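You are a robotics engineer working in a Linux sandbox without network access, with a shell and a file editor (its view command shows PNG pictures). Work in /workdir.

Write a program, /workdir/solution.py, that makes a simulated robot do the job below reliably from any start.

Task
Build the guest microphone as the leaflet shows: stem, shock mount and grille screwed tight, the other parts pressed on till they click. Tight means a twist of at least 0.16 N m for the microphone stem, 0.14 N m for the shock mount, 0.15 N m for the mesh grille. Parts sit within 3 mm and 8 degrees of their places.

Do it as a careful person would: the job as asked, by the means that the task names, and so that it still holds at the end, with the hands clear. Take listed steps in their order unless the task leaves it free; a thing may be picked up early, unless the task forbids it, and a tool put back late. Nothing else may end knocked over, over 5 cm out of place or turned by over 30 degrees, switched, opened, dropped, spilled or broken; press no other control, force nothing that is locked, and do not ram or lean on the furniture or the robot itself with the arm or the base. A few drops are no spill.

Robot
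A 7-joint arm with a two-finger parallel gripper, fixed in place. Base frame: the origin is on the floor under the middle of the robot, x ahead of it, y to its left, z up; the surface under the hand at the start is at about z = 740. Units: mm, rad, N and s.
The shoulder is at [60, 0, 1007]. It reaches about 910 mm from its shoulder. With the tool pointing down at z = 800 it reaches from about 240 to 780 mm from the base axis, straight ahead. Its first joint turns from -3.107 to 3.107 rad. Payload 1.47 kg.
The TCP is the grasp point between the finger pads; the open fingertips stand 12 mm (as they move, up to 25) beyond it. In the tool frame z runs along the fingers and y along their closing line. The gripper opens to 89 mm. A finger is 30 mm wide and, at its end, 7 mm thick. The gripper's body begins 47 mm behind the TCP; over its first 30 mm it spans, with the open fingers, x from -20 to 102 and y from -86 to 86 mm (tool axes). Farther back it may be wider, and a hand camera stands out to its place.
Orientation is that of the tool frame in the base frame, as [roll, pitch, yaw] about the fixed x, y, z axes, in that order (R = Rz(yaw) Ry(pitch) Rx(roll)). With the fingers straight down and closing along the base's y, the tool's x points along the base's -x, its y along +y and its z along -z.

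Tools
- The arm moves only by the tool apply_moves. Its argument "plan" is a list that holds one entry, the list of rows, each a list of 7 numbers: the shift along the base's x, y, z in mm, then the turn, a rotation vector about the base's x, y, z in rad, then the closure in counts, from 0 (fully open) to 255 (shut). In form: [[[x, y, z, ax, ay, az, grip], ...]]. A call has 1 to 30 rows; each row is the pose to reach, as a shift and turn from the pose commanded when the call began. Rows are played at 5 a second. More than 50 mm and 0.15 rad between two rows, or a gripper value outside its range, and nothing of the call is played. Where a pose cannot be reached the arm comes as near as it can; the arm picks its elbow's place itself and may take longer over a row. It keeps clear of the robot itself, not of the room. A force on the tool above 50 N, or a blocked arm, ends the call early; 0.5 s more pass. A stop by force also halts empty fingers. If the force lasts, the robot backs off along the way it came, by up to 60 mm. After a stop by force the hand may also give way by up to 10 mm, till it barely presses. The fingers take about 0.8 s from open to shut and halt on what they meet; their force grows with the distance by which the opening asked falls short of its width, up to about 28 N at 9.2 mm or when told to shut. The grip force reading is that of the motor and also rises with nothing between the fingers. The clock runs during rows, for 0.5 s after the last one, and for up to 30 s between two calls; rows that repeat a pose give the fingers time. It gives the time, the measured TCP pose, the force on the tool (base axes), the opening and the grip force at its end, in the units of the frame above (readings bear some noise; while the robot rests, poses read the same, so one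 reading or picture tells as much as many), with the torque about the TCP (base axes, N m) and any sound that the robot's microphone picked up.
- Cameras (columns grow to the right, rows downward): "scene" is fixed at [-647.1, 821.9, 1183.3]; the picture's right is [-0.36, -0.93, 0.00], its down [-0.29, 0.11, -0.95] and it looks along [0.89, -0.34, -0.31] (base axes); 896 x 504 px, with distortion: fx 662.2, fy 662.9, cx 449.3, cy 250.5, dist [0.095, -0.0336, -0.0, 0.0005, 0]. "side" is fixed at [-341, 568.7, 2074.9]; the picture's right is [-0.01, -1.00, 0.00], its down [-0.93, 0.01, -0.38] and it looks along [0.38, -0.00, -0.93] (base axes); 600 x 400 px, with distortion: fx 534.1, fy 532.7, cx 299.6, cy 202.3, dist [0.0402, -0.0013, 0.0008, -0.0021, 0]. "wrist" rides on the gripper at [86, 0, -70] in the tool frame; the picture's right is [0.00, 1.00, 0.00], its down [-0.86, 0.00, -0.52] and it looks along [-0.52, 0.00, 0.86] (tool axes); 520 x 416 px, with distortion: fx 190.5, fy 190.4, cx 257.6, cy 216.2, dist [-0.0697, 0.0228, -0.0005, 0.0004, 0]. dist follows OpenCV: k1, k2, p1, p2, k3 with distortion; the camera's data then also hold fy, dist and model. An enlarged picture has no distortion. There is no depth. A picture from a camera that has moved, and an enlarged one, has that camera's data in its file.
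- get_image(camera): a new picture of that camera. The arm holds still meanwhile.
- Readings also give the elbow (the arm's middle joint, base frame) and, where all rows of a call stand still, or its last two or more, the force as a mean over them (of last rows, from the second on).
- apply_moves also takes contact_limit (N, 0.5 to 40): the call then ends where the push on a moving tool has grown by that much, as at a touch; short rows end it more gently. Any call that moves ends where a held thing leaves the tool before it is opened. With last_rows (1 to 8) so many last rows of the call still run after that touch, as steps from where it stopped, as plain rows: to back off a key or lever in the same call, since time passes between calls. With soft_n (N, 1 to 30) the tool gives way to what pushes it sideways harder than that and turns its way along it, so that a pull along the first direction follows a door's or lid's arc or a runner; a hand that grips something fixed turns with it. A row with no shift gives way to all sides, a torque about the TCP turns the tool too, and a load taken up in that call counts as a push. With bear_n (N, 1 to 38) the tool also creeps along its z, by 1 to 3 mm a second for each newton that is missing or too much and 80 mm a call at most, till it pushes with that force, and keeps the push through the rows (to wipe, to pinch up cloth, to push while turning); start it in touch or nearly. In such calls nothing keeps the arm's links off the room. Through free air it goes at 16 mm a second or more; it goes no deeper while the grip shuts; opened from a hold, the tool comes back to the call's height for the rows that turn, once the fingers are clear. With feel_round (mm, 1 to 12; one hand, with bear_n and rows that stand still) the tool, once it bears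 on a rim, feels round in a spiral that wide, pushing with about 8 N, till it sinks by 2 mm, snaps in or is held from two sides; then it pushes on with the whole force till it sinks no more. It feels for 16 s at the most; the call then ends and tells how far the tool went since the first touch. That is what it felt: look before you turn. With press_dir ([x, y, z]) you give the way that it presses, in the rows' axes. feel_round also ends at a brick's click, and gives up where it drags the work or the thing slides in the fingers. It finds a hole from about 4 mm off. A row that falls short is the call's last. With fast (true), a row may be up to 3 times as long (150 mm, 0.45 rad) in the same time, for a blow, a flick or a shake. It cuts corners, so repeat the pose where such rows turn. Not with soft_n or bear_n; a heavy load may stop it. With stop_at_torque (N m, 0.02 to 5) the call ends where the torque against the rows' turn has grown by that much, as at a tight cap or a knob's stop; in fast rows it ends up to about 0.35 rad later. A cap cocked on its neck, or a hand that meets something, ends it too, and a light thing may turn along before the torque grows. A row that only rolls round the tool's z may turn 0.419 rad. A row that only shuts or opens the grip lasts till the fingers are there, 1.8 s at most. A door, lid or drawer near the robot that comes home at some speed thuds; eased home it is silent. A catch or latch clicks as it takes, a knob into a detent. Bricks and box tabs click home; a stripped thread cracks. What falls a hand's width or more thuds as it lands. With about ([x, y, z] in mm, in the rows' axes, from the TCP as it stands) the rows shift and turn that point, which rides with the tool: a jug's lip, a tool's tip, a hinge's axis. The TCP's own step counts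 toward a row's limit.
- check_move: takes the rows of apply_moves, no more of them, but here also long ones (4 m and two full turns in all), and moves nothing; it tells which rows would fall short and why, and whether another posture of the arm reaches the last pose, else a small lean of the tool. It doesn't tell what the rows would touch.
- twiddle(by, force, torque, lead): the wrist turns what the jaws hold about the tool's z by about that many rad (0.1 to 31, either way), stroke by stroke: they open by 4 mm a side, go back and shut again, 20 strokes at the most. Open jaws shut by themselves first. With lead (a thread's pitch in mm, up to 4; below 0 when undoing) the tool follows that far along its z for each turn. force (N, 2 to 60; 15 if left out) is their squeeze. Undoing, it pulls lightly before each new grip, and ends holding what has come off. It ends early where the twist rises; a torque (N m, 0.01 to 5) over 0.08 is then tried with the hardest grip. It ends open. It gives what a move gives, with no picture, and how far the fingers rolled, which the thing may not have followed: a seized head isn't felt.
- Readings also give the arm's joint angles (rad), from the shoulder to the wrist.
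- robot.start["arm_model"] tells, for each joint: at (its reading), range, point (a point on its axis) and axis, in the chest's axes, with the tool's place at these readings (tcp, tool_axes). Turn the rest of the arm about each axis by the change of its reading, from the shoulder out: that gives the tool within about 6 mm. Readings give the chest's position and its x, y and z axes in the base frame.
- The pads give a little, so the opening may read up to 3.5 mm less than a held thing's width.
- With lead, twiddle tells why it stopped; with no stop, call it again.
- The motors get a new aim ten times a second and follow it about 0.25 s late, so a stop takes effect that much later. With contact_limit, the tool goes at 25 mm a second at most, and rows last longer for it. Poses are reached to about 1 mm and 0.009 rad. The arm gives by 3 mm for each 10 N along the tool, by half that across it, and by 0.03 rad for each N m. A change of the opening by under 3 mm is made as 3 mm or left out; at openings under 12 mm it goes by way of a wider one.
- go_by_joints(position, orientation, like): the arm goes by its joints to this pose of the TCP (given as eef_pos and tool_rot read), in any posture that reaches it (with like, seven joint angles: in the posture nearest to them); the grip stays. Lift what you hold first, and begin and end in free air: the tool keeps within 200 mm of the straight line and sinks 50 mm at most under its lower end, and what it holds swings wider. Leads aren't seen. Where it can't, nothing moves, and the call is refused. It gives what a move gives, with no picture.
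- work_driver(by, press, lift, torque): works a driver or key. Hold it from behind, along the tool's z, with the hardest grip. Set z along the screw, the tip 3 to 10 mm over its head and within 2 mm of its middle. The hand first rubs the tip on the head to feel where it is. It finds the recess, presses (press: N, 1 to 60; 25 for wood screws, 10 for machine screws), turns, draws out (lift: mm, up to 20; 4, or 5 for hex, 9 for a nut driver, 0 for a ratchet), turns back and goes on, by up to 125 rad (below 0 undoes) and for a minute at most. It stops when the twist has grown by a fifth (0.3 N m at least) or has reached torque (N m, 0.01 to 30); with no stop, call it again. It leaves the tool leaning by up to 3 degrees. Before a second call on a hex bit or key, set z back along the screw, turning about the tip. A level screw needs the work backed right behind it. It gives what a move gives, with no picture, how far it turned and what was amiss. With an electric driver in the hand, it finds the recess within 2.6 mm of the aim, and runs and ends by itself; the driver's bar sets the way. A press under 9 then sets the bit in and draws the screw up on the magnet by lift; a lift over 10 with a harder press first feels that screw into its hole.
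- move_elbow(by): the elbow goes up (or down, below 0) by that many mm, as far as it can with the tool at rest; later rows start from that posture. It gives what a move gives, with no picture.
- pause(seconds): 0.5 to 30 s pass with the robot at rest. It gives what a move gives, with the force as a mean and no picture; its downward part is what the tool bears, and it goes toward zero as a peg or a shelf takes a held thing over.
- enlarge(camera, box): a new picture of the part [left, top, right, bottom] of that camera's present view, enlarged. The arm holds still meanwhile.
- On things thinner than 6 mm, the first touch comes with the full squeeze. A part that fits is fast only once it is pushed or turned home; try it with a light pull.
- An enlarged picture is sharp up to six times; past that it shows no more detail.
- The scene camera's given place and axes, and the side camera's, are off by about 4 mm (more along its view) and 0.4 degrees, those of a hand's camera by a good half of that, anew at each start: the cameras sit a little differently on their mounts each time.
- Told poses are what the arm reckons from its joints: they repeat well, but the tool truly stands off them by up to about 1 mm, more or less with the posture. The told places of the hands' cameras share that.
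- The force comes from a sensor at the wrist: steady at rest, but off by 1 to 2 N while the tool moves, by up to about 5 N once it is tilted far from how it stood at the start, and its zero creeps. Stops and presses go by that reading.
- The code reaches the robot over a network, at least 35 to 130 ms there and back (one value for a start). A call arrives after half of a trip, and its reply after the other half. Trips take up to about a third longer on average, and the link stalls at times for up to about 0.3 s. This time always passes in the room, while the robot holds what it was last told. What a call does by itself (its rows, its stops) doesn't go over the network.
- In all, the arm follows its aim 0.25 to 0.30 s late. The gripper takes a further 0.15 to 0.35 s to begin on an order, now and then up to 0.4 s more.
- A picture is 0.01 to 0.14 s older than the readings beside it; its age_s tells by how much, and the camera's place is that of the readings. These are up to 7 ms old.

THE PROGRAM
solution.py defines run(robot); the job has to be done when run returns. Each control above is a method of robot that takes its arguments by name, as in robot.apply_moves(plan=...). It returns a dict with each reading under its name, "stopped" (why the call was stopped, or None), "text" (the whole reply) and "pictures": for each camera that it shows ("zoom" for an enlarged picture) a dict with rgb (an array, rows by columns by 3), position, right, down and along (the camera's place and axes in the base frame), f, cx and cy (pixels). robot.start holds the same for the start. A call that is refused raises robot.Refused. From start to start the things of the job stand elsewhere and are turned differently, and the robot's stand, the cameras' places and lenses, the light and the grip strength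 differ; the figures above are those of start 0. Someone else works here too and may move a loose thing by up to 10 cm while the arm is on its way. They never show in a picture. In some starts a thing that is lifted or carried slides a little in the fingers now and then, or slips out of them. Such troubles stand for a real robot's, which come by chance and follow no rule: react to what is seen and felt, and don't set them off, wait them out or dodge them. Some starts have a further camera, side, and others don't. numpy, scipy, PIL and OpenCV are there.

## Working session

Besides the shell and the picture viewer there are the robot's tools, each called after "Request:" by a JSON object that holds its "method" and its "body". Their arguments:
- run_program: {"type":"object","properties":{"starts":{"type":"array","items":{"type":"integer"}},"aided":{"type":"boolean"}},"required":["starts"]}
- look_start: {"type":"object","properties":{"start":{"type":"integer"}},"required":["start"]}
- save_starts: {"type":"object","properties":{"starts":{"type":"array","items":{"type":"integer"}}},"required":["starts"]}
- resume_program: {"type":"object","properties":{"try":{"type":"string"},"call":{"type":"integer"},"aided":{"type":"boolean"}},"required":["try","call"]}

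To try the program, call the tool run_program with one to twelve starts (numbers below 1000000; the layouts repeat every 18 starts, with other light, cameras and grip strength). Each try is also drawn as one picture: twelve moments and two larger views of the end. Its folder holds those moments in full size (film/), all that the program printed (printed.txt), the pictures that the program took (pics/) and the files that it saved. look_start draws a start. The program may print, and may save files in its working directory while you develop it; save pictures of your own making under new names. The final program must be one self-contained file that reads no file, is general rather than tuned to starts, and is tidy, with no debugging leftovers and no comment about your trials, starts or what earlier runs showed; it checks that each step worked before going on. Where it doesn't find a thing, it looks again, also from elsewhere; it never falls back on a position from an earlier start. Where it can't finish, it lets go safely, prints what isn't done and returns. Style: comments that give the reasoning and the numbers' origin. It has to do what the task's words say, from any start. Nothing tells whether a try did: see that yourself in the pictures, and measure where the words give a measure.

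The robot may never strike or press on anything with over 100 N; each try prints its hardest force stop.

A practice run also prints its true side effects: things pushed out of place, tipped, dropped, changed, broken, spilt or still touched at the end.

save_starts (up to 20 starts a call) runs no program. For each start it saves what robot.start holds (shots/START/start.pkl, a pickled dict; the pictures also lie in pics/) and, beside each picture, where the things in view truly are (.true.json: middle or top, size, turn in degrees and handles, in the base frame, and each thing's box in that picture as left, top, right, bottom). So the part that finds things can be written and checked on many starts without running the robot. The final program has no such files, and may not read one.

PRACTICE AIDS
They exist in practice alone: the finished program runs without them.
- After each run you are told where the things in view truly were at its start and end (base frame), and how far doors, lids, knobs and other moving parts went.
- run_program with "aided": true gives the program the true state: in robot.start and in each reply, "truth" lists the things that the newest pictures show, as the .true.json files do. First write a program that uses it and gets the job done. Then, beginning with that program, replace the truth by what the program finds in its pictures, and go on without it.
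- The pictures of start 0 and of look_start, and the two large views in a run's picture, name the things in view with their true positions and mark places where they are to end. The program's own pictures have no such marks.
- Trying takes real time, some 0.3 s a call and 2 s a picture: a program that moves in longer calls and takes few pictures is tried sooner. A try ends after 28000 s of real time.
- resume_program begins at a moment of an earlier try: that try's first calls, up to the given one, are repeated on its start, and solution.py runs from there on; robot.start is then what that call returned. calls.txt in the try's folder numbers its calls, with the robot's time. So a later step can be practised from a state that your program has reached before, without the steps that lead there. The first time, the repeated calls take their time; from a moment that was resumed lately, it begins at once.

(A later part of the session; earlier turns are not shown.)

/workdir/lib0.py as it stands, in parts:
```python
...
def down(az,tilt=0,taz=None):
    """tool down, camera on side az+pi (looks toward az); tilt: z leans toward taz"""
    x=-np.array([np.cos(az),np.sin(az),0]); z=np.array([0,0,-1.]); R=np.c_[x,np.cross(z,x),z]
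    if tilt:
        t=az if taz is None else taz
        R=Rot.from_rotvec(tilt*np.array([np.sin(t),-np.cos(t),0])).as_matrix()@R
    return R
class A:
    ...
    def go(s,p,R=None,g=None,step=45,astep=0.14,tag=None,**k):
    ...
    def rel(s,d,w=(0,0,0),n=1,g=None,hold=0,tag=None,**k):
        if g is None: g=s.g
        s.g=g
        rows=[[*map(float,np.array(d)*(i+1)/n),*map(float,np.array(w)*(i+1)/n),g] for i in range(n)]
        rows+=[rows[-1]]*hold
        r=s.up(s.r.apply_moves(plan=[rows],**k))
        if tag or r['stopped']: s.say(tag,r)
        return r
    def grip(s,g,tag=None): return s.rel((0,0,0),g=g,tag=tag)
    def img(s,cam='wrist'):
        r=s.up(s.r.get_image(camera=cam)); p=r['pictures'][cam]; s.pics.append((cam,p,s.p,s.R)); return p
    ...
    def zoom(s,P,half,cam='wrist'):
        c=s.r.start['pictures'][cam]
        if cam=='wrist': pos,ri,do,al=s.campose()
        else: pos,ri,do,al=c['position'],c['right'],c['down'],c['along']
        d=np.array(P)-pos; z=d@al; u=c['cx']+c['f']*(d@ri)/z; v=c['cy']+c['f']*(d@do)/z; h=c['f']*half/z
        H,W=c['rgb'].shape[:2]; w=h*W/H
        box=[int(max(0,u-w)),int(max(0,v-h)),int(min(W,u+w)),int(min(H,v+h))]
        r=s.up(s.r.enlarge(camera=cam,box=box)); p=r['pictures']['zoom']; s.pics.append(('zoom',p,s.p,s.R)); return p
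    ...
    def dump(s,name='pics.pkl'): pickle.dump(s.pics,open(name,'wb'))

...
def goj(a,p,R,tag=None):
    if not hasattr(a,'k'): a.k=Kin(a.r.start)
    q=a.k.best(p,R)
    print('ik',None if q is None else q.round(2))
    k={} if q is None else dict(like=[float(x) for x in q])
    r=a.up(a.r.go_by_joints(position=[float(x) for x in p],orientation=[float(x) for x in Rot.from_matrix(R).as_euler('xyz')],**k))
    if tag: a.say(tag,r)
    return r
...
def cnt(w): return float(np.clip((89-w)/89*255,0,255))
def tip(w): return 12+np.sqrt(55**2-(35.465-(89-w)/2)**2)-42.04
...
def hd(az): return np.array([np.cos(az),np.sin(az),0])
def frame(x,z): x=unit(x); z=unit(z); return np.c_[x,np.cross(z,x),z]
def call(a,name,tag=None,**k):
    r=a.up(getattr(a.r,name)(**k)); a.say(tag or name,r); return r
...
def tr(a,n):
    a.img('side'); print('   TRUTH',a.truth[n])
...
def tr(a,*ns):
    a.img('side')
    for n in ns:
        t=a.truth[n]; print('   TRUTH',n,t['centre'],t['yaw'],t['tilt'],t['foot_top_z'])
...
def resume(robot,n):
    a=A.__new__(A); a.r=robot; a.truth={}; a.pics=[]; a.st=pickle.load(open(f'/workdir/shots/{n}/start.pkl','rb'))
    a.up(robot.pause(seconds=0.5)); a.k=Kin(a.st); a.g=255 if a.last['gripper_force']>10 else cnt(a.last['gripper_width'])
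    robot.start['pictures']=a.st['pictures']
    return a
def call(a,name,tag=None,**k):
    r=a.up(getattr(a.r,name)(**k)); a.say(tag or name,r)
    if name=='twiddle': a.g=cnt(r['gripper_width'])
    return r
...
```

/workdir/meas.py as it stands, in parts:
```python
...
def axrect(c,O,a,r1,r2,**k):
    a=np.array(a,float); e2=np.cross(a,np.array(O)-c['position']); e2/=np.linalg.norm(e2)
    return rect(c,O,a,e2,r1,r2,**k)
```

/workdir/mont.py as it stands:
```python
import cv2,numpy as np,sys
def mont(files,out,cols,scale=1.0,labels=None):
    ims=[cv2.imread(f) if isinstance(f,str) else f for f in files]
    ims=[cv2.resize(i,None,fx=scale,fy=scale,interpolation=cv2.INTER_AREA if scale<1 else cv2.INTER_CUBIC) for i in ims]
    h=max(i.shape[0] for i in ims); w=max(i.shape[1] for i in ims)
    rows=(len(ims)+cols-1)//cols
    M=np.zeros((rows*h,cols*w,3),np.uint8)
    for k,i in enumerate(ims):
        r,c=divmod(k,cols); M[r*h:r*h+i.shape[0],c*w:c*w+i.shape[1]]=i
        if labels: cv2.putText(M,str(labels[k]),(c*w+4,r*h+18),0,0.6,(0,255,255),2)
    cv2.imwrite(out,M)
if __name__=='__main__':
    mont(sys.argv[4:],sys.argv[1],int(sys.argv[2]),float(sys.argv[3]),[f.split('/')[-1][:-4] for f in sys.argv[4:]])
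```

```bash
cd /workdir; python3 - <<'EOF'
from meas import *
P=pickle.load(open('runs/011_start11/pics.pkl','rb'))
Q=pickle.load(open('runs/010_start11/pics.pkl','rb')) if 0 else None
def ax(y,t): y,t=np.radians([y,t]); return np.array([np.cos(y)*np.sin(t),np.sin(y)*np.sin(t),np.cos(t)])
import glob
ims=[axrect(P[0][1],[441,-55,767],ax(-69,90),(-55,55),(-30,30),s=7)]+[cv2.imread(f) for f in glob.glob('runs/010_start11/pics/*zoom.png')[:1]]
mont(ims,'v/a.png',2,1)
EOF
```

```text
(no output)
```

View /workdir/v/a.png

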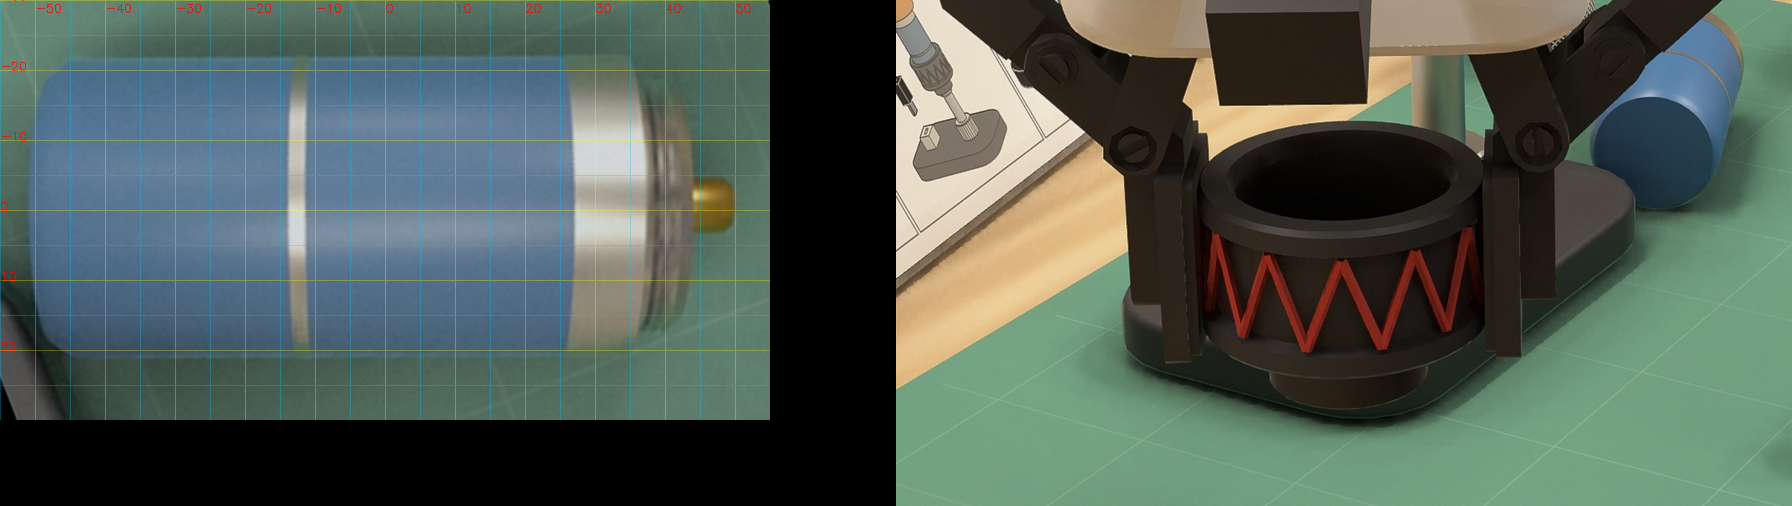

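```bash
cd /workdir; cat > solution.py <<'EOF'
import sys,os,time
sys.path.insert(0,'/workdir')
from lib0 import *
def run(robot):
    a=resume(robot,11)
    ax=hd(np.radians(-69)); C=np.array([441,-55,767.]); B=C-47.5*ax; up=Z
    th=np.radians(20)
    z=-np.sin(th)*ax-np.cos(th)*up; x=np.cos(th)*ax-np.sin(th)*up
    R=frame(x,z)
    p=B+ax*50+up*(-9)-z*tip(42)
    a.grip(cnt(66))
    a.goj(p-z*120,R,'pre'); a.go(p,R,tag='at',contact_limit=8); a.grip(255,'grip'); a.go(p+Z*190,R,tag='lift'); a.img()
    Bt=R.T@(B-p)
    az=np.radians(60); zz=hd(az)*np.cos(th)-Z*np.sin(th); xx=hd(az)*np.sin(th)+Z*np.cos(th); R2=frame(xx,zz)
    S=np.array([465,52,868.]); p2=S-R2@Bt
    a.goj(p2+Z*40,R2,'over'); a.img(); a.go(p2+Z*4,R2,tag='low'); a.zoom(p2,60,'scene')
    a.rel((0,0,0),hold=2,bear_n=6,feel_round=4,press_dir=[0,0,-1],tag='feel'); a.tr('microphone body')
    for i in range(14):
        a.rel((0,0,-1),hold=1,tag='push')
        if a.last['force'][2]>30: break
    a.tr('microphone body','microphone foot')
    a.dump()
EOF
```

```text
(no output)
```

Request:
{"method": "resume_program", "body": {"try": "runs/011_start11", "call": 55, "aided": true}}

```text
start 11: the program ran to its end; ended at 291 s after 30 calls; force stops 0; side effects: gmic body is still touched; picture: runs/012_start11/film.png
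truly, at the start (base frame, mm): microphone stem middle [366.0, 98.0, 759.0], turned 115.0 degrees; shock mount middle [325.0, 308.0, 768.0], turned 18.0 degrees; microphone body middle [438.0, -56.0, 767.0], turned -46.0 degrees; microphone capsule middle [302.0, 102.0, 757.0], turned 140.0 degrees; mesh grille middle [528.0, -114.0, 769.0], turned -18.0 degrees; foam cover middle [400.0, -174.0, 775.0], turned 100.0 degrees; pop screen middle [475.0, 320.0, 857.0], turned -90.0 degrees; microphone foot middle [465.0, 80.0, 763.0], turned -90.0 degrees; green work board middle [425.0, 80.0, 751.0], turned -90.0 degrees
truly, at the end (base frame, mm): microphone stem middle [466.0, 52.0, 799.0], turned 123.0 degrees; shock mount middle [466.0, 52.0, 846.0], turned -14.0 degrees; microphone body middle [466.0, 52.0, 890.0], turned -128.0 degrees; microphone capsule middle [302.0, 102.0, 757.0], turned 140.0 degrees; mesh grille middle [528.0, -114.0, 769.0], turned -18.0 degrees; foam cover middle [400.0, -174.0, 775.0], turned 100.0 degrees; pop screen middle [475.0, 320.0, 857.0], turned -90.0 degrees; microphone foot middle [466.0, 80.0, 763.0], turned -90.0 degrees; green work board middle [425.0, 80.0, 751.0], turned -90.0 degrees; guest microphone leaflet middle [711.0, 100.0, 873.0], turned -79.0 degrees
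t: [-0.11, 0.14, -0.04]; gripper_width: 41.2
    q [0.452, -0.358, -0.838, 2.648, 1.248, 1.009, -2.306]
-- low | time_s: 257.9; eef_pos: [458.2, 41.0, 929.1]; force: [0.0, 0.1, -1.4]; moment: [-0.16, 0.17, 0.0]; gripper_width: 41.2
-- feel | time_s: 277.4; eef_pos: [458.3, 40.8, 901.8]; force: [-1.9, -1.6, 8.0]; mean force: [0.57, -0.68, 4.18]; moment: [-0.04, 0.27, 0.05]; gripper_width: 41.2; the tool went since the first touch: [-0.7, 0.6, 0.0]
   TRUTH microphone body [465.0, 53.0, 891.0] -128.0 1 [843.0, 939.0]
-- push | time_s: 278.4; eef_pos: [458.6, 40.7, 901.7]; force: [-2.9, -1.5, 10.9]; moment: [-0.02, 0.31, 0.06]; gripper_width: 41.2
-- push | time_s: 279.4; eef_pos: [458.7, 40.6, 901.6]; force: [-4.0, -1.6, 13.6]; moment: [0.02, 0.33, 0.07]; gripper_width: 41.2
-- push | time_s: 280.4; eef_pos: [458.8, 40.7, 901.5]; force: [-4.4, -2.2, 15.8]; moment: [0.0, 0.3, 0.06]; gripper_width: 41.2
-- push | time_s: 281.4; eef_pos: [458.5, 40.5, 900.5]; force: [-3.8, -2.8, 15.1]; moment: [0.13, 0.41, 0.07]; gripper_width: 41.2; heard: snap
-- push | time_s: 282.4; eef_pos: [458.5, 40.5, 900.4]; force: [-4.6, -2.7, 17.8]; moment: [0.1, 0.47, 0.07]; gripper_width: 41.2
-- push | time_s: 283.4; eef_pos: [458.6, 40.5, 900.4]; force: [-5.4, -2.6, 20.0]; moment: [0.17, 0.46, 0.08]; gripper_width: 41.2
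-- push | time_s: 284.4; eef_pos: [458.7, 40.5, 900.3]; force: [-6.3, -2.4, 22.9]; moment: [0.2, 0.46, 0.09]; gripper_width: 41.6
-- push | time_s: 285.4; eef_pos: [458.9, 40.4, 900.1]; force: [-7.0, -2.6, 25.2]; moment: [0.29, 0.46, 0.11]; gripper_width: 41.6
-- push | time_s: 286.4; eef_pos: [458.9, 40.3, 900.0]; force: [-7.5, -2.7, 26.7]; moment: [0.34, 0.45, 0.15]; gripper_width: 41.6
-- push | time_s: 287.4; eef_pos: [458.9, 40.4, 900.0]; force: [-7.4, -2.7, 26.5]; moment: [0.34, 0.44, 0.15]; gripper_width: 41.6
-- push | time_s: 288.4; eef_pos: [459.1, 40.5, 899.2]; force: [-6.1, -1.7, 28.0]; moment: [0.4, 0.42, 0.12]; gripper_width: 41.6
-- push | time_s: 289.4; eef_pos: [459.4, 40.7, 897.4]; force: [-5.2, -1.5, 26.0]; moment: [0.39, 0.38, 0.1]; gripper_width: 41.6
-- push | time_s: 290.4; eef_pos: [459.5, 40.7, 897.1]; force: [-5.7, -1.3, 28.2]; moment: [0.38, 0.42, 0.1]; gripper_width: 41.6
-- push | time_s: 291.4; eef_pos: [459.3, 41.0, 895.6]; force: [-4.9, -1.2, 27.3]; moment: [0.45, 0.4, 0.13]; gripper_width: 41.6
   TRUTH microphone body [466.0, 52.0, 890.0] -128.0 0 [842.0, 937.0]
   TRUTH microphone foot [466.0, 80.0, 763.0] -90.0 0 [746.0, 780.0]
```

```bash
cd /workdir; head -12 runs/012_start11/printed.txt | cut -c1-330
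```

```text
ik [-0.38  0.08 -0.    2.15  0.28  1.17  0.68]
-- pre | time_s: 241.9; eef_pos: [459.0, -103.7, 892.9]; force: [-0.4, 0.0, 0.6]; moment: [-0.04, -0.06, -0.05]; gripper_width: 65.5
    q [0.098, 0.096, -0.494, 2.147, 0.319, 1.182, 0.646]
-- at | time_s: 247.3; eef_pos: [444.9, -64.8, 780.1]; force: [-0.2, 0.1, 0.5]; moment: [-0.04, -0.03, -0.03]; gripper_width: 65.5
-- grip | time_s: 249.2; eef_pos: [445.3, -64.6, 780.3]; force: [0.6, -0.2, 0.5]; mean force: [0.3, -0.02, 0.42]; moment: [0.0, -0.03, -0.04]; gripper_width: 41.2
-- lift | time_s: 250.9; eef_pos: [444.4, -64.9, 970.3]; force: [-0.2, -0.1, -2.0]; moment: [-0.04, -0.04, -0.05]; gripper_width: 41.2
ik [-0.45 -0.23  0.    2.63  1.39  1.26 -2.37]
-- over | time_s: 257.0; eef_pos: [458.7, 40.4, 966.9]; force: [-0.3, -0.1, -1.7]; moment: [-0.11, 0.14, -0.04]; gripper_width: 41.2
    q [0.452, -0.358, -0.838, 2.648, 1.248, 1.009, -2.306]
-- low | time_s: 257.9; eef_pos: [458.2, 41.0, 929.1]; force: [0.0, 0.1, -1.4]; moment: [-0.16, 0.17, 0.0]; gripper_width: 41.2
-- feel | time_s: 277.4; eef_pos: [458.3, 40.8, 901.8]; force: [-1.9, -1.6, 8.0]; mean force: [0.57, -0.68, 4.18]; moment: [-0.04, 0.27, 0.05]; gripper_width: 41.2; the tool went since the first touch: [-0.7, 0.6, 0.0]
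   TRUTH microphone body [465.0, 53.0, 891.0] -128.0 1 [843.0, 939.0]
```

```bash
cd /workdir; grep -n apply runs/012_start11/calls.txt | sed -n '/281.4/p'; cat > solution.py <<'EOF'
import sys,os,time
sys.path.insert(0,'/workdir')
from lib0 import *
def push(a,name,lim=24):
    for i in range(40):
        r=a.rel((0,0,-1.5),hold=1); print('    push',r['eef_pos'],r['force'],r['gripper_width'],r.get('heard'))
        if r['force'][2]>lim or r.get('heard'): break
    a.tr(name)
def run(robot):
    a=resume(robot,11)
    a.rel((0,0,4)); a.grip(cnt(70)); a.go(a.p-a.R[:,2]*70+Z*30); a.go(a.p+Z*70); a.tr('microphone body')
    X=np.array([465.3,52.2,0])
    R=down(np.radians(-90)); p=np.array([302,102,746+4+tip(23)])
    a.grip(cnt(50)); a.goj(p+Z*230,R); a.go(p,R,tag='at'); a.grip(255,'grip'); a.go(p+Z*220,tag='lift'); a.img()
    p=X+Z*(937+4+tip(23)); a.goj(p+Z*20,R); a.go(p+Z*2,R,tag='above'); a.zoom(p,50,'scene')
    a.go(p-Z*12,R,contact_limit=3,tag='touch'); a.tr('microphone capsule')
    push(a,'microphone capsule')
    a.rel((0,0,3)); a.grip(cnt(70),'open'); a.go(a.p+Z*60)
    p=np.array([528,-114,746+14+tip(43)]); R=down(np.radians(-110))
    a.goj(p+Z*230,R); a.go(p,R,tag='at'); a.grip(255,'grip'); a.go(p+Z*230,tag='lift'); a.img()
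    R=down(np.radians(-90))
    p=X+Z*(951+14+tip(43)); a.goj(p+Z*20,R); a.go(p+Z*2,R,tag='above'); a.zoom(p,50,'scene')
    a.go(p-Z*35,R,contact_limit=3,tag='touch'); a.tr('mesh grille')
    a.rel((0,0,0),hold=2,bear_n=5,tag='bear'); a.tr('mesh grille')
    a.call('twiddle',by=31,force=15,torque=0.2,lead=1.25); a.tr('mesh grille','microphone body','shock mount','microphone stem','microphone foot')
    a.go(a.p+Z*70); a.grip(0)
    a.dump()
EOF
```

```text
74:74 281.4 s apply_moves
```

Request:
{"method": "resume_program", "body": {"try": "runs/012_start11", "call": 74, "aided": true}}

```text
start 11: the program ran to its end; ended at 408 s after 47 calls; force stops 0; side effects: none; picture: runs/013_start11/film.png
truly, at the start (base frame, mm): microphone stem middle [366.0, 98.0, 759.0], turned 115.0 degrees; shock mount middle [325.0, 308.0, 768.0], turned 18.0 degrees; microphone body middle [438.0, -56.0, 767.0], turned -46.0 degrees; microphone capsule middle [302.0, 102.0, 757.0], turned 140.0 degrees; mesh grille middle [528.0, -114.0, 769.0], turned -18.0 degrees; foam cover middle [400.0, -174.0, 775.0], turned 100.0 degrees; pop screen middle [475.0, 320.0, 857.0], turned -90.0 degrees; microphone foot middle [465.0, 80.0, 763.0], turned -90.0 degrees; green work board middle [425.0, 80.0, 751.0], turned -90.0 degrees
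truly, at the end (base frame, mm): microphone stem middle [466.0, 52.0, 799.0], turned 123.0 degrees; shock mount middle [466.0, 52.0, 846.0], turned -15.0 degrees; microphone body middle [466.0, 52.0, 890.0], turned -129.0 degrees; microphone capsule middle [466.0, 52.0, 942.0], turned 137.0 degrees; mesh grille middle [466.0, 52.0, 945.0], turned 3.0 degrees; foam cover middle [400.0, -174.0, 775.0], turned 100.0 degrees; pop screen middle [475.0, 320.0, 857.0], turned -90.0 degrees; microphone foot middle [466.0, 80.0, 763.0], turned -90.0 degrees; green work board middle [425.0, 80.0, 751.0], turned -90.0 degrees; guest microphone leaflet middle [711.0, 100.0, 873.0], turned -79.0 degrees
1, 52.1, 958.8] [-1.8, -0.2, 6.4] 22.8 None
    push [466.1, 51.9, 958.8] [-1.3, 0.4, 7.6] 22.8 None
    push [466.3, 51.9, 958.9] [-2.7, 0.2, 11.0] 22.8 None
    push [466.3, 52.1, 958.8] [-2.9, -0.9, 12.8] 22.8 None
    push [466.4, 52.1, 958.8] [-4.5, -1.4, 16.3] 22.8 None
    push [466.6, 52.0, 958.7] [-6.1, -0.3, 18.2] 22.8 None
    push [466.6, 52.1, 958.6] [-6.3, -1.4, 19.9] 22.8 None
    push [466.8, 52.2, 958.2] [-7.4, -1.7, 22.4] 22.8 None
    push [466.9, 52.3, 957.8] [-8.3, -1.8, 24.4] 22.8 None
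   TRUTH microphone capsule [467.0, 52.0, 941.0] 137.0 1 [930.0, 952.0]
-- open | time_s: 315.3; eef_pos: [465.8, 51.9, 958.1]; force: [-0.5, 0.1, 0.4]; mean force: [-0.48, 0.12, 0.52]; moment: [-0.01, -0.07, -0.01]; gripper_width: 69.5
ik [-0.24  0.01 -0.    1.89 -0.    1.24 -1.46]
-- at | time_s: 319.9; eef_pos: [527.6, -113.9, 783.7]; force: [-0.2, 0.1, 0.1]; moment: [-0.03, -0.03, -0.01]; gripper_width: 69.5
-- grip | time_s: 321.8; eef_pos: [527.5, -113.8, 783.8]; force: [-0.5, 0.2, 0.3]; mean force: [-0.43, 0.11, 0.44]; moment: [-0.03, -0.09, 0.0]; gripper_width: 42.8
-- lift | time_s: 323.6; eef_pos: [527.7, -113.9, 1012.7]; force: [-0.2, 0.2, -0.3]; moment: [-0.04, -0.04, -0.01]; gripper_width: 42.8
ik [ 0.13 -0.23 -0.    2.16 -0.    1.21 -1.44]
-- above | time_s: 326.1; eef_pos: [465.4, 52.2, 989.7]; force: [-0.2, 0.3, -0.6]; moment: [-0.04, -0.03, -0.01]; gripper_width: 42.8
-- touch | time_s: 328.2; eef_pos: [465.6, 52.1, 963.3]; force: [0.0, 0.1, 1.2]; moment: [0.0, 0.01, -0.01]; gripper_width: 42.8; stopped in row 1: the force on the tool changed by as much as was asked
   TRUTH mesh grille [465.0, 52.0, 948.0] 2.0 0 [925.0, 971.0]
-- bear | time_s: 329.4; eef_pos: [465.8, 52.1, 963.3]; force: [-1.1, 0.0, 4.7]; mean force: [-0.81, -0.04, 3.82]; moment: [0.0, 0.08, 0.0]; gripper_width: 42.8
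   TRUTH mesh grille [466.0, 52.0, 948.0] 2.0 0 [925.0, 971.0]
-- twiddle | time_s: 405.9; eef_pos: [465.9, 52.4, 961.7]; force: [-0.6, -0.5, 0.0]; mean force: [-0.49, -0.32, 0.06]; moment: [0.07, -0.08, 0.0]; gripper_width: 63.6; fingers rolled: 18.57; strokes: 8; stopped: the twist at the wrist rose to the torque asked for
   TRUTH mesh grille [466.0, 52.0, 945.0] 3.0 0 [922.0, 968.0]
   TRUTH microphone body [466.0, 52.0, 890.0] -129.0 0 [842.0, 937.0]
   TRUTH shock mount [466.0, 52.0, 846.0] -15.0 0 [824.0, 868.0]
   TRUTH microphone stem [466.0, 52.0, 799.0] 123.0 0 [764.0, 834.0]
   TRUTH microphone foot [466.0, 80.0, 763.0] -90.0 0 [746.0, 780.0]
```

```bash
cd /workdir; head -22 runs/013_start11/printed.txt | cut -c1-300 | grep -v '^ik'
```

```text
   TRUTH microphone body [465.0, 52.0, 890.0] -128.0 0 [842.0, 937.0]
-- at | time_s: 294.1; eef_pos: [301.8, 101.9, 774.6]; force: [-0.7, 0.2, 0.5]; moment: [-0.02, -0.12, -0.01]; gripper_width: 50.0
-- grip | time_s: 296.1; eef_pos: [302.1, 101.8, 774.3]; force: [-0.5, 0.1, 0.5]; mean force: [-0.41, 0.15, 0.56]; moment: [-0.02, -0.06, -0.01]; gripper_width: 22.8
-- lift | time_s: 297.6; eef_pos: [302.6, 102.0, 995.2]; force: [-0.2, 0.1, 0.1]; moment: [-0.01, -0.05, 0.0]; gripper_width: 22.8
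-- above | time_s: 300.3; eef_pos: [464.3, 53.0, 969.1]; force: [-0.3, 0.2, 0.3]; moment: [-0.03, -0.06, 0.0]; gripper_width: 22.8
-- touch | time_s: 301.6; eef_pos: [465.6, 52.0, 958.9]; force: [-0.4, 0.0, 1.2]; moment: [-0.01, -0.08, 0.0]; gripper_width: 22.8; stopped in row 1: the force on the tool changed by as much as was asked
   TRUTH microphone capsule [465.0, 52.0, 942.0] 139.0 0 [931.0, 953.0]
    push [465.7, 52.0, 958.9] [-0.5, 0.1, 2.9] 22.8 None
    push [466.1, 52.1, 958.8] [-1.8, -0.2, 6.4] 22.8 None
    push [466.1, 51.9, 958.8] [-1.3, 0.4, 7.6] 22.8 None
    push [466.3, 51.9, 958.9] [-2.7, 0.2, 11.0] 22.8 None
    push [466.3, 52.1, 958.8] [-2.9, -0.9, 12.8] 22.8 None
    push [466.4, 52.1, 958.8] [-4.5, -1.4, 16.3] 22.8 None
    push [466.6, 52.0, 958.7] [-6.1, -0.3, 18.2] 22.8 None
    push [466.6, 52.1, 958.6] [-6.3, -1.4, 19.9] 22.8 None
    push [466.8, 52.2, 958.2] [-7.4, -1.7, 22.4] 22.8 None
    push [466.9, 52.3, 957.8] [-8.3, -1.8, 24.4] 22.8 None
   TRUTH microphone capsule [467.0, 52.0, 941.0] 137.0 1 [930.0, 952.0]
-- open | time_s: 315.3; eef_pos: [465.8, 51.9, 958.1]; force: [-0.5, 0.1, 0.4]; mean force: [-0.48, 0.12, 0.52]; moment: [-0.01, -0.07, -0.01]; gripper_width: 69.5
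```

```bash
cd /workdir; grep -n "301.6" runs/013_start11/calls.txt; cat > solution.py <<'EOF'
import sys,os,time
sys.path.insert(0,'/workdir')
from lib0 import *
def run(robot):
    a=resume(robot,11)
    for f in (5,10,15,20,25,30,35):
        r=a.rel((0,0,0),hold=6,bear_n=f,soft_n=1,tag='bear %d'%f)
        if r.get('heard'): break
    a.tr('microphone capsule','microphone body','microphone foot')
    a.rel((0,0,0),hold=6,bear_n=1,soft_n=1,tag='unload')
    for i in range(5): a.rel((0,0,1),hold=1,tag='pull')
    a.tr('microphone capsule','microphone body','microphone foot')
    a.grip(cnt(60)); a.go(a.p+Z*60);  a.zoom([465,52,940],25,'scene')
EOF
```

```text
90:90 301.6 s apply_moves
```

Request:
{"method": "resume_program", "body": {"try": "runs/013_start11", "call": 90, "aided": true}}

```text
start 11: the program ran to its end; ended at 323 s after 17 calls; force stops 0; side effects: none; picture: runs/014_start11/film.png
truly, at the start (base frame, mm): microphone stem middle [366.0, 98.0, 759.0], turned 115.0 degrees; shock mount middle [325.0, 308.0, 768.0], turned 18.0 degrees; microphone body middle [438.0, -56.0, 767.0], turned -46.0 degrees; microphone capsule middle [302.0, 102.0, 757.0], turned 140.0 degrees; mesh grille middle [528.0, -114.0, 769.0], turned -18.0 degrees; foam cover middle [400.0, -174.0, 775.0], turned 100.0 degrees; pop screen middle [475.0, 320.0, 857.0], turned -90.0 degrees; microphone foot middle [465.0, 80.0, 763.0], turned -90.0 degrees; green work board middle [425.0, 80.0, 751.0], turned -90.0 degrees
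truly, at the end (base frame, mm): microphone stem middle [465.0, 52.0, 799.0], turned 123.0 degrees; shock mount middle [465.0, 52.0, 846.0], turned -15.0 degrees; microphone body middle [465.0, 52.0, 890.0], turned -128.0 degrees; microphone capsule middle [465.0, 52.0, 940.0], turned 137.0 degrees; mesh grille middle [528.0, -114.0, 769.0], turned -18.0 degrees; foam cover middle [400.0, -174.0, 775.0], turned 100.0 degrees; pop screen middle [475.0, 320.0, 857.0], turned -90.0 degrees; microphone foot middle [465.0, 80.0, 763.0], turned -90.0 degrees; green work board middle [425.0, 80.0, 751.0], turned -90.0 degrees; guest microphone leaflet middle [711.0, 100.0, 873.0], turned -79.0 degrees
-- bear 5 | time_s: 304.7; eef_pos: [466.3, 52.1, 959.0]; force: [-1.4, 0.1, 4.2]; mean force: [-1.1, 0.1, 4.08]; moment: [-0.02, -0.04, 0.0]; gripper_width: 22.8
-- bear 10 | time_s: 306.7; eef_pos: [466.1, 52.3, 958.9]; force: [-1.4, -0.9, 10.0]; mean force: [-1.55, -0.34, 8.86]; moment: [-0.05, -0.01, 0.0]; gripper_width: 22.8
-- bear 15 | time_s: 308.6; eef_pos: [465.8, 52.1, 958.8]; force: [-0.6, 0.1, 14.2]; mean force: [-1.43, -0.35, 13.78]; moment: [-0.01, -0.02, -0.01]; gripper_width: 22.8
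-- bear 20 | time_s: 310.6; eef_pos: [465.8, 51.9, 958.5]; force: [-0.7, 0.6, 18.6]; mean force: [-1.49, 0.26, 18.68]; moment: [0.02, -0.02, -0.01]; gripper_width: 22.8
-- bear 25 | time_s: 312.6; eef_pos: [465.0, 52.0, 956.5]; force: [-0.6, 0.0, 22.9]; mean force: [-1.86, 0.02, 22.82]; moment: [-0.01, 0.07, 0.03]; gripper_width: 22.8; heard: snap
   TRUTH microphone capsule [465.0, 52.0, 940.0] 137.0 0 [929.0, 951.0]
   TRUTH microphone body [465.0, 52.0, 890.0] -128.0 0 [842.0, 937.0]
   TRUTH microphone foot [465.0, 80.0, 763.0] -90.0 0 [746.0, 780.0]
-- unload | time_s: 314.7; eef_pos: [465.0, 51.9, 956.6]; force: [0.4, 0.6, 2.7]; mean force: [2.7, 0.71, 4.75]; moment: [-0.01, -0.01, 0.02]; gripper_width: 22.8
-- pull | time_s: 315.7; eef_pos: [465.0, 51.9, 956.6]; force: [0.4, 0.4, 0.6]; moment: [-0.01, -0.01, 0.03]; gripper_width: 22.8
-- pull | time_s: 316.6; eef_pos: [464.9, 51.9, 956.6]; force: [1.3, 0.5, -4.1]; moment: [-0.03, -0.05, 0.03]; gripper_width: 22.8
-- pull | time_s: 317.6; eef_pos: [464.9, 51.9, 956.6]; force: [0.6, 0.3, -5.3]; moment: [-0.01, -0.02, 0.03]; gripper_width: 22.8
-- pull | time_s: 318.6; eef_pos: [464.9, 51.9, 956.7]; force: [0.7, 0.5, -8.3]; moment: [-0.02, -0.03, 0.03]; gripper_width: 22.8
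-- pull | time_s: 319.6; eef_pos: [464.9, 51.9, 956.7]; force: [0.7, 0.4, -11.4]; moment: [0.0, -0.07, 0.02]; gripper_width: 22.8
   TRUTH microphone capsule [465.0, 52.0, 940.0] 137.0 0 [929.0, 952.0]
   TRUTH microphone body [465.0, 52.0, 890.0] -128.0 0 [842.0, 937.0]
   TRUTH microphone foot [465.0, 80.0, 763.0] -90.0 0 [746.0, 780.0]
```

```bash
cd /workdir; head -9 runs/014_start11/printed.txt | cut -c1-300 | grep -v '^ik'; python3 mont.py v/a.png 2 0.8 $(ls runs/014_start11/pics/*zoom.png | tail -1) $(ls runs/013_start11/pics/*zoom.png | tail -2 | head -1)
```

```text
-- bear 5 | time_s: 304.7; eef_pos: [466.3, 52.1, 959.0]; force: [-1.4, 0.1, 4.2]; mean force: [-1.1, 0.1, 4.08]; moment: [-0.02, -0.04, 0.0]; gripper_width: 22.8
-- bear 10 | time_s: 306.7; eef_pos: [466.1, 52.3, 958.9]; force: [-1.4, -0.9, 10.0]; mean force: [-1.55, -0.34, 8.86]; moment: [-0.05, -0.01, 0.0]; gripper_width: 22.8
-- bear 15 | time_s: 308.6; eef_pos: [465.8, 52.1, 958.8]; force: [-0.6, 0.1, 14.2]; mean force: [-1.43, -0.35, 13.78]; moment: [-0.01, -0.02, -0.01]; gripper_width: 22.8
-- bear 20 | time_s: 310.6; eef_pos: [465.8, 51.9, 958.5]; force: [-0.7, 0.6, 18.6]; mean force: [-1.49, 0.26, 18.68]; moment: [0.02, -0.02, -0.01]; gripper_width: 22.8
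-- bear 25 | time_s: 312.6; eef_pos: [465.0, 52.0, 956.5]; force: [-0.6, 0.0, 22.9]; mean force: [-1.86, 0.02, 22.82]; moment: [-0.01, 0.07, 0.03]; gripper_width: 22.8; heard: snap
   TRUTH microphone capsule [465.0, 52.0, 940.0] 137.0 0 [929.0, 951.0]
   TRUTH microphone body [465.0, 52.0, 890.0] -128.0 0 [842.0, 937.0]
   TRUTH microphone foot [465.0, 80.0, 763.0] -90.0 0 [746.0, 780.0]
-- unload | time_s: 314.7; eef_pos: [465.0, 51.9, 956.6]; force: [0.4, 0.6, 2.7]; mean force: [2.7, 0.71, 4.75]; moment: [-0.01, -0.01, 0.02]; gripper_width: 22.8
```

View /workdir/v/a.png

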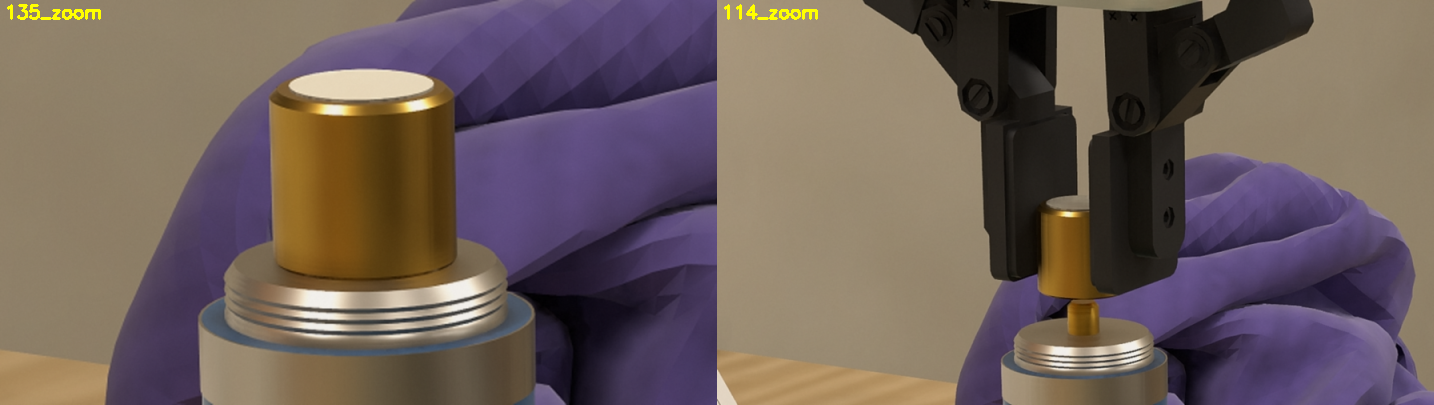

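```bash
cd /workdir; tail -1 runs/014_start11/calls.txt; cat > solution.py <<'EOF'
import sys,os,time
sys.path.insert(0,'/workdir')
from lib0 import *
def run(robot):
    a=resume(robot,11); t0=time.time()
    X=np.array([465.1,52.0,0]); a.grip(cnt(70)); a.go(a.p+Z*30)
    p=np.array([528,-114,746+14+tip(43)]); R=down(np.radians(-110))
    a.goj(p+Z*230,R); a.go(p,R); a.grip(255); a.go(p+Z*230)
    R=down(np.radians(-90))
    p=X+Z*(951+14+tip(43)); a.goj(p+Z*20,R); a.go(p+Z*2,R)
    a.go(p-Z*35,R,contact_limit=3,tag='touch')
    def roll(w,**k):
        while abs(w)>1e-6:
            d=np.clip(w,-2.9,2.9); n=int(np.ceil(abs(d)/k.get('st',0.4))); w-=d
            r=a.rel(-Z*k.get('lead',0)*d/6.283,-Z*d,n=n,**k.get('o',{}))
            print('roll',round(d,2),r['eef_pos'],r['force'],r['moment'],r['joint angles'][6],r['time_s'],round(time.time()-t0))
            if r['stopped']: return True
    done=0
    for i in range(5):
        w=2.7-a.last['joint angles'][6]; w=min(w,17-done)
        if roll(w,lead=1.,st=0.4,o=dict(stop_at_torque=0.08)): break
        done+=w
        if done>16.9: break
        a.grip(cnt(52)); roll(-2.7-a.last['joint angles'][6]); a.grip(255)
    a.tr('mesh grille')
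    r=a.rel((0,0,0),-Z*2.9,n=30,stop_at_torque=0.08,tag='slow'); print(r['joint angles'][6])
    for i in range(12):
        r=a.rel((0,0,0),-Z*0.025,hold=1); print(r['joint angles'][6],r['moment'],r.get('heard'))
        if r['moment'][2]>0.3: break
    a.tr('mesh grille','microphone body','shock mount','microphone stem','microphone foot')
    a.grip(0,'open'); a.go(a.p+Z*70); a.tr('mesh grille')
    p=np.array([400,-174,746+20+tip(58)]); R=down(np.radians(-110))
    a.goj(p+Z*250,R); a.go(p,R)
    for w in (60,56,52,48): r=a.grip(cnt(w)); print(w,r['gripper_width'],r['gripper_force'])
    a.go(p+Z*240,tag='lift'); a.img()
    R=down(np.radians(-90)); p=X+Z*(968+20+tip(58)); a.goj(p+Z*20,R); a.go(p+Z*2,R,tag='above'); a.zoom(p,60,'scene')
    a.go(p-Z*60,R,contact_limit=3,tag='touch'); a.tr('foam cover')
    for f in (5,10,15,20,25,30):
        r=a.rel((0,0,0),hold=6,bear_n=f,soft_n=1,tag='bear %d'%f); a.tr('foam cover')
        if r.get('heard'): break
    a.rel((0,0,3)); a.grip(0); a.go(a.p+Z*60); a.tr('foam cover')
    a.dump()
EOF
```

```text
107 323.4 s enlarge
```

Request:
{"method": "resume_program", "body": {"try": "runs/014_start11", "call": 107, "aided": true}}

```text
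start 11: the program ran to its end; ended at 429 s after 77 calls; force stops 0; side effects: none; picture: runs/015_start11/film.png
truly, at the start (base frame, mm): microphone stem middle [366.0, 98.0, 759.0], turned 115.0 degrees; shock mount middle [325.0, 308.0, 768.0], turned 18.0 degrees; microphone body middle [438.0, -56.0, 767.0], turned -46.0 degrees; microphone capsule middle [302.0, 102.0, 757.0], turned 140.0 degrees; mesh grille middle [528.0, -114.0, 769.0], turned -18.0 degrees; foam cover middle [400.0, -174.0, 775.0], turned 100.0 degrees; pop screen middle [475.0, 320.0, 857.0], turned -90.0 degrees; microphone foot middle [465.0, 80.0, 763.0], turned -90.0 degrees; green work board middle [425.0, 80.0, 751.0], turned -90.0 degrees
truly, at the end (base frame, mm): microphone stem middle [465.0, 52.0, 799.0], turned 123.0 degrees; shock mount middle [465.0, 52.0, 846.0], turned -18.0 degrees; microphone body middle [465.0, 52.0, 890.0], turned -131.0 degrees; mesh grille middle [465.0, 52.0, 945.0], turned 7.0 degrees; foam cover middle [465.0, 52.0, 955.0], turned 109.0 degrees; pop screen middle [475.0, 320.0, 857.0], turned -90.0 degrees; microphone foot middle [465.0, 80.0, 763.0], turned -90.0 degrees; green work board middle [425.0, 80.0, 751.0], turned -90.0 degrees; guest microphone leaflet middle [711.0, 100.0, 873.0], turned -79.0 degrees
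 [764.0, 834.0]
   TRUTH microphone foot [465.0, 80.0, 763.0] -90.0 0 [746.0, 780.0]
-- open | time_s: 393.4; eef_pos: [465.5, 52.3, 959.6]; force: [-0.6, -0.4, 0.1]; mean force: [-0.66, -0.41, 0.17]; moment: [0.06, -0.09, 0.01]; gripper_width: 88.7
   TRUTH mesh grille [465.0, 52.0, 945.0] 7.0 0 [922.0, 968.0]
ik [-0.47 -0.33  0.    2.17 -0.    1.3  -1.69]
60 59.7 0.1
56 56.4 1.5
52 51.7 2.1
48 47.7 2.2
-- lift | time_s: 408.8; eef_pos: [400.1, -173.9, 1026.6]; force: [-0.6, -0.5, 0.2]; moment: [0.1, -0.08, 0.0]; gripper_width: 47.1
ik [ 0.13 -0.24 -0.    2.11 -0.    1.27 -1.44]
-- above | time_s: 411.4; eef_pos: [464.9, 50.5, 1010.7]; force: [-0.5, -0.5, 0.5]; moment: [0.09, -0.08, 0.0]; gripper_width: 47.1
-- touch | time_s: 412.6; eef_pos: [465.0, 51.4, 1009.3]; force: [-0.4, -0.6, 0.2]; moment: [0.09, -0.07, 0.0]; gripper_width: 47.7; stopped in row 1: the force on the tool changed by as much as was asked
   TRUTH foam cover [465.0, 52.0, 998.0] 118.0 1 [969.0, 1028.0]
-- bear 5 | time_s: 414.7; eef_pos: [465.5, 51.5, 1005.1]; force: [-1.3, -0.3, 4.3]; mean force: [-0.94, -0.44, 3.12]; moment: [0.08, 0.02, 0.01]; gripper_width: 47.7
   TRUTH foam cover [465.0, 52.0, 997.0] 118.0 1 [967.0, 1026.0]
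-- bear 10 | time_s: 416.1; eef_pos: [465.8, 51.4, 1001.9]; force: [-0.4, -0.5, 0.5]; mean force: [-1.14, -0.37, 5.22]; moment: [0.08, -0.06, 0.0]; gripper_width: 47.7; stopped in row 4: the held thing left the tool
   TRUTH foam cover [466.0, 52.0, 997.0] 117.0 1 [968.0, 1027.0]
-- bear 15 | time_s: 418.1; eef_pos: [465.9, 51.6, 984.6]; force: [-1.2, -0.4, 6.0]; mean force: [-1.57, -0.28, 6.05]; moment: [0.1, 0.02, 0.0]; gripper_width: 48.5
   TRUTH foam cover [466.0, 53.0, 996.0] 116.0 1 [967.0, 1026.0]
-- bear 20 | time_s: 420.2; eef_pos: [466.5, 51.6, 976.6]; force: [-1.8, -0.6, 19.5]; mean force: [-1.83, -0.72, 14.09]; moment: [0.09, 0.16, 0.0]; gripper_width: 49.2
   TRUTH foam cover [466.0, 53.0, 994.0] 116.0 2 [964.0, 1024.0]
-- bear 25 | time_s: 422.2; eef_pos: [466.3, 51.3, 974.8]; force: [-1.0, -0.9, 25.3]; mean force: [-1.91, -1.15, 23.18]; moment: [0.1, -0.13, -0.06]; gripper_width: 50.4
   TRUTH foam cover [466.0, 53.0, 993.0] 116.0 2 [963.0, 1023.0]
-- bear 30 | time_s: 424.3; eef_pos: [466.0, 51.1, 974.2]; force: [-0.1, -1.0, 28.6]; mean force: [-1.25, -0.66, 28.91]; moment: [0.12, -0.11, -0.06]; gripper_width: 50.7
   TRUTH foam cover [466.0, 52.0, 993.0] 116.0 1 [963.0, 1022.0]
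   TRUTH foam cover [465.0, 52.0, 955.0] 109.0 0 [926.0, 984.0]
```

```bash
cd /workdir; head -48 runs/015_start11/printed.txt | cut -c1-200 | grep -v '^ik'
```

```text
-- touch | time_s: 338.1; eef_pos: [465.3, 52.3, 963.1]; force: [-0.2, 0.5, 1.2]; moment: [-0.05, 0.01, -0.01]; gripper_width: 42.8; stopped in row 1: the force on the tool changed by as much as was a
roll 2.9 [465.4, 52.7, 962.6] [-0.4, -0.2, 0.2] [-0.02, -0.07, 0.01] 1.412 341.1 13
roll 1.24 [465.3, 52.7, 962.4] [-0.2, 0.0, -0.1] [0.0, -0.05, 0.0] 2.637 342.5 14
roll -2.9 [465.4, 52.5, 962.7] [-0.6, 0.1, 0.3] [0.0, -0.1, -0.01] -0.218 345.9 16
roll -2.44 [465.2, 52.2, 962.5] [-0.6, -0.1, 0.2] [0.02, -0.09, 0.0] -2.621 347.9 17
roll 2.9 [465.5, 52.6, 962.2] [-0.8, -0.1, 0.6] [0.0, -0.12, 0.01] 0.239 352.0 21
roll 2.42 [465.4, 52.3, 961.8] [-0.7, 0.3, 0.0] [0.0, -0.1, -0.01] 2.623 354.0 24
roll -2.9 [465.3, 52.6, 961.6] [-0.7, 0.1, 0.3] [0.01, -0.11, 0.0] -0.234 357.4 26
roll -2.42 [465.4, 51.9, 961.6] [-0.5, -0.1, 0.4] [0.03, -0.09, -0.01] -2.62 359.4 26
roll 2.9 [465.6, 52.2, 961.3] [-0.7, 0.3, 0.3] [0.01, -0.08, 0.03] 0.236 364.5 32
roll 2.42 [465.4, 52.7, 960.8] [-0.5, 0.0, 0.6] [0.03, -0.09, 0.02] 2.62 366.5 34
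roll -2.9 [465.2, 52.6, 960.3] [-0.9, 0.0, 0.4] [0.02, -0.13, -0.01] -0.237 369.9 36
roll -2.42 [465.2, 52.5, 960.6] [-0.6, -0.1, 0.3] [0.04, -0.1, 0.01] -2.618 372.1 37
roll 2.22 [465.6, 52.6, 959.9] [-0.4, -0.3, 0.4] [0.06, -0.09, 0.02] -0.426 376.0 41
   TRUTH mesh grille [465.0, 52.0, 946.0] 109.0 0 [923.0, 969.0]
-- slow | time_s: 380.0; eef_pos: [465.5, 52.3, 959.6]; force: [-0.7, -0.1, 0.3]; moment: [0.03, -0.09, -0.03]; gripper_width: 42.0; stopped in row 17: the torque grew by the amount asked
1.051
1.072 [0.08, -0.09, 0.12] None
1.094 [0.05, -0.1, 0.13] None
1.117 [0.07, -0.1, 0.15] None
1.14 [0.05, -0.09, 0.14] None
1.168 [0.03, -0.14, 0.18] None
1.189 [0.04, -0.13, 0.19] None
1.213 [0.04, -0.12, 0.21] None
1.237 [0.06, -0.09, 0.21] None
1.262 [0.05, -0.09, 0.23] None
1.286 [0.08, -0.11, 0.23] None
1.309 [0.06, -0.11, 0.24] None
1.333 [0.08, -0.08, 0.24] None
   TRUTH mesh grille [465.0, 52.0, 945.0] 6.0 0 [922.0, 968.0]
   TRUTH microphone body [465.0, 52.0, 890.0] -131.0 0 [842.0, 937.0]
   TRUTH shock mount [465.0, 52.0, 846.0] -18.0 0 [824.0, 868.0]
   TRUTH microphone stem [465.0, 52.0, 799.0] 123.0 0 [764.0, 834.0]
   TRUTH microphone foot [465.0, 80.0, 763.0] -90.0 0 [746.0, 780.0]
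-- open | time_s: 393.4; eef_pos: [465.5, 52.3, 959.6]; force: [-0.6, -0.4, 0.1]; mean force: [-0.66, -0.41, 0.17]; moment: [0.06, -0.09, 0.01]; gripper_width: 88.7
   TRUTH mesh grille [465.0, 52.0, 945.0] 7.0 0 [922.0, 968.0]
60 59.7 0.1
56 56.4 1.5
52 51.7 2.1
48 47.7 2.2
-- lift | time_s: 408.8; eef_pos: [400.1, -173.9, 1026.6]; force: [-0.6, -0.5, 0.2]; moment: [0.1, -0.08, 0.0]; gripper_width: 47.1
-- above | time_s: 411.4; eef_pos: [464.9, 50.5, 1010.7]; force: [-0.5, -0.5, 0.5]; moment: [0.09, -0.08, 0.0]; gripper_width: 47.1
-- touch | time_s: 412.6; eef_pos: [465.0, 51.4, 1009.3]; force: [-0.4, -0.6, 0.2]; moment: [0.09, -0.07, 0.0]; gripper_width: 47.7; stopped in row 1: the force on the tool changed by as much as was a
   TRUTH foam cover [465.0, 52.0, 998.0] 118.0 1 [969.0, 1028.0]
```

```bash
cd /workdir; tail -1 runs/015_start11/calls.txt; cat > solution.py <<'EOF'
import sys,os,time
sys.path.insert(0,'/workdir')
from lib0 import *
def run(robot):
    a=resume(robot,11); t0=time.time()
    X=np.array([465.1,52.0,0]); a.grip(cnt(14))
    a.go(X+Z*(984+25+4)); a.go(X+Z*(984+25-8),contact_limit=2,tag='touch')
    for f in (5,10,15,20,25,30):
        r=a.rel((0,0,0),hold=6,bear_n=f,soft_n=1,tag='bear %d'%f); a.tr('foam cover')
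        if r.get('heard'): break
    a.go(a.p+Z*60); a.tr('foam cover')
    R=down(0)@np.eye(3); R=down(np.pi)   # camera on the far side
    p=np.array([475,320,968-28+tip(13)]); a.grip(cnt(40))
    a.goj(p+Z*90,R,'over'); a.img(); a.go(p,R,tag='at'); a.grip(255,'grip'); a.tr('pop screen'); a.img()
    a.go(p+Z*45,R,tag='lift'); a.img(); a.zoom(a.p-Z*200,25); a.zoom(a.p-Z*200,25,'scene'); a.tr('pop screen')
    p=np.array([465,128,p[2]+34]); a.go(p+Z*11,R); a.go(p+Z*2,R,tag='above'); a.zoom(a.p-Z*215,25); a.tr('pop screen')
    a.go(p-Z*20,R,contact_limit=2,tag='touch'); a.tr('pop screen'); a.zoom(a.p-Z*200,25,'scene')
    for f in (5,10,15,20,25,30):
        r=a.rel((0,0,0),hold=6,bear_n=f,soft_n=1,tag='bear %d'%f); a.tr('pop screen')
        if r.get('heard'): break
    a.rel((0,0,0),hold=6,bear_n=1,soft_n=1); a.grip(cnt(40)); a.go(a.p+Z*60); a.tr('pop screen')
    a.dump()
EOF
```

```text
184 428.9 s get_image
```

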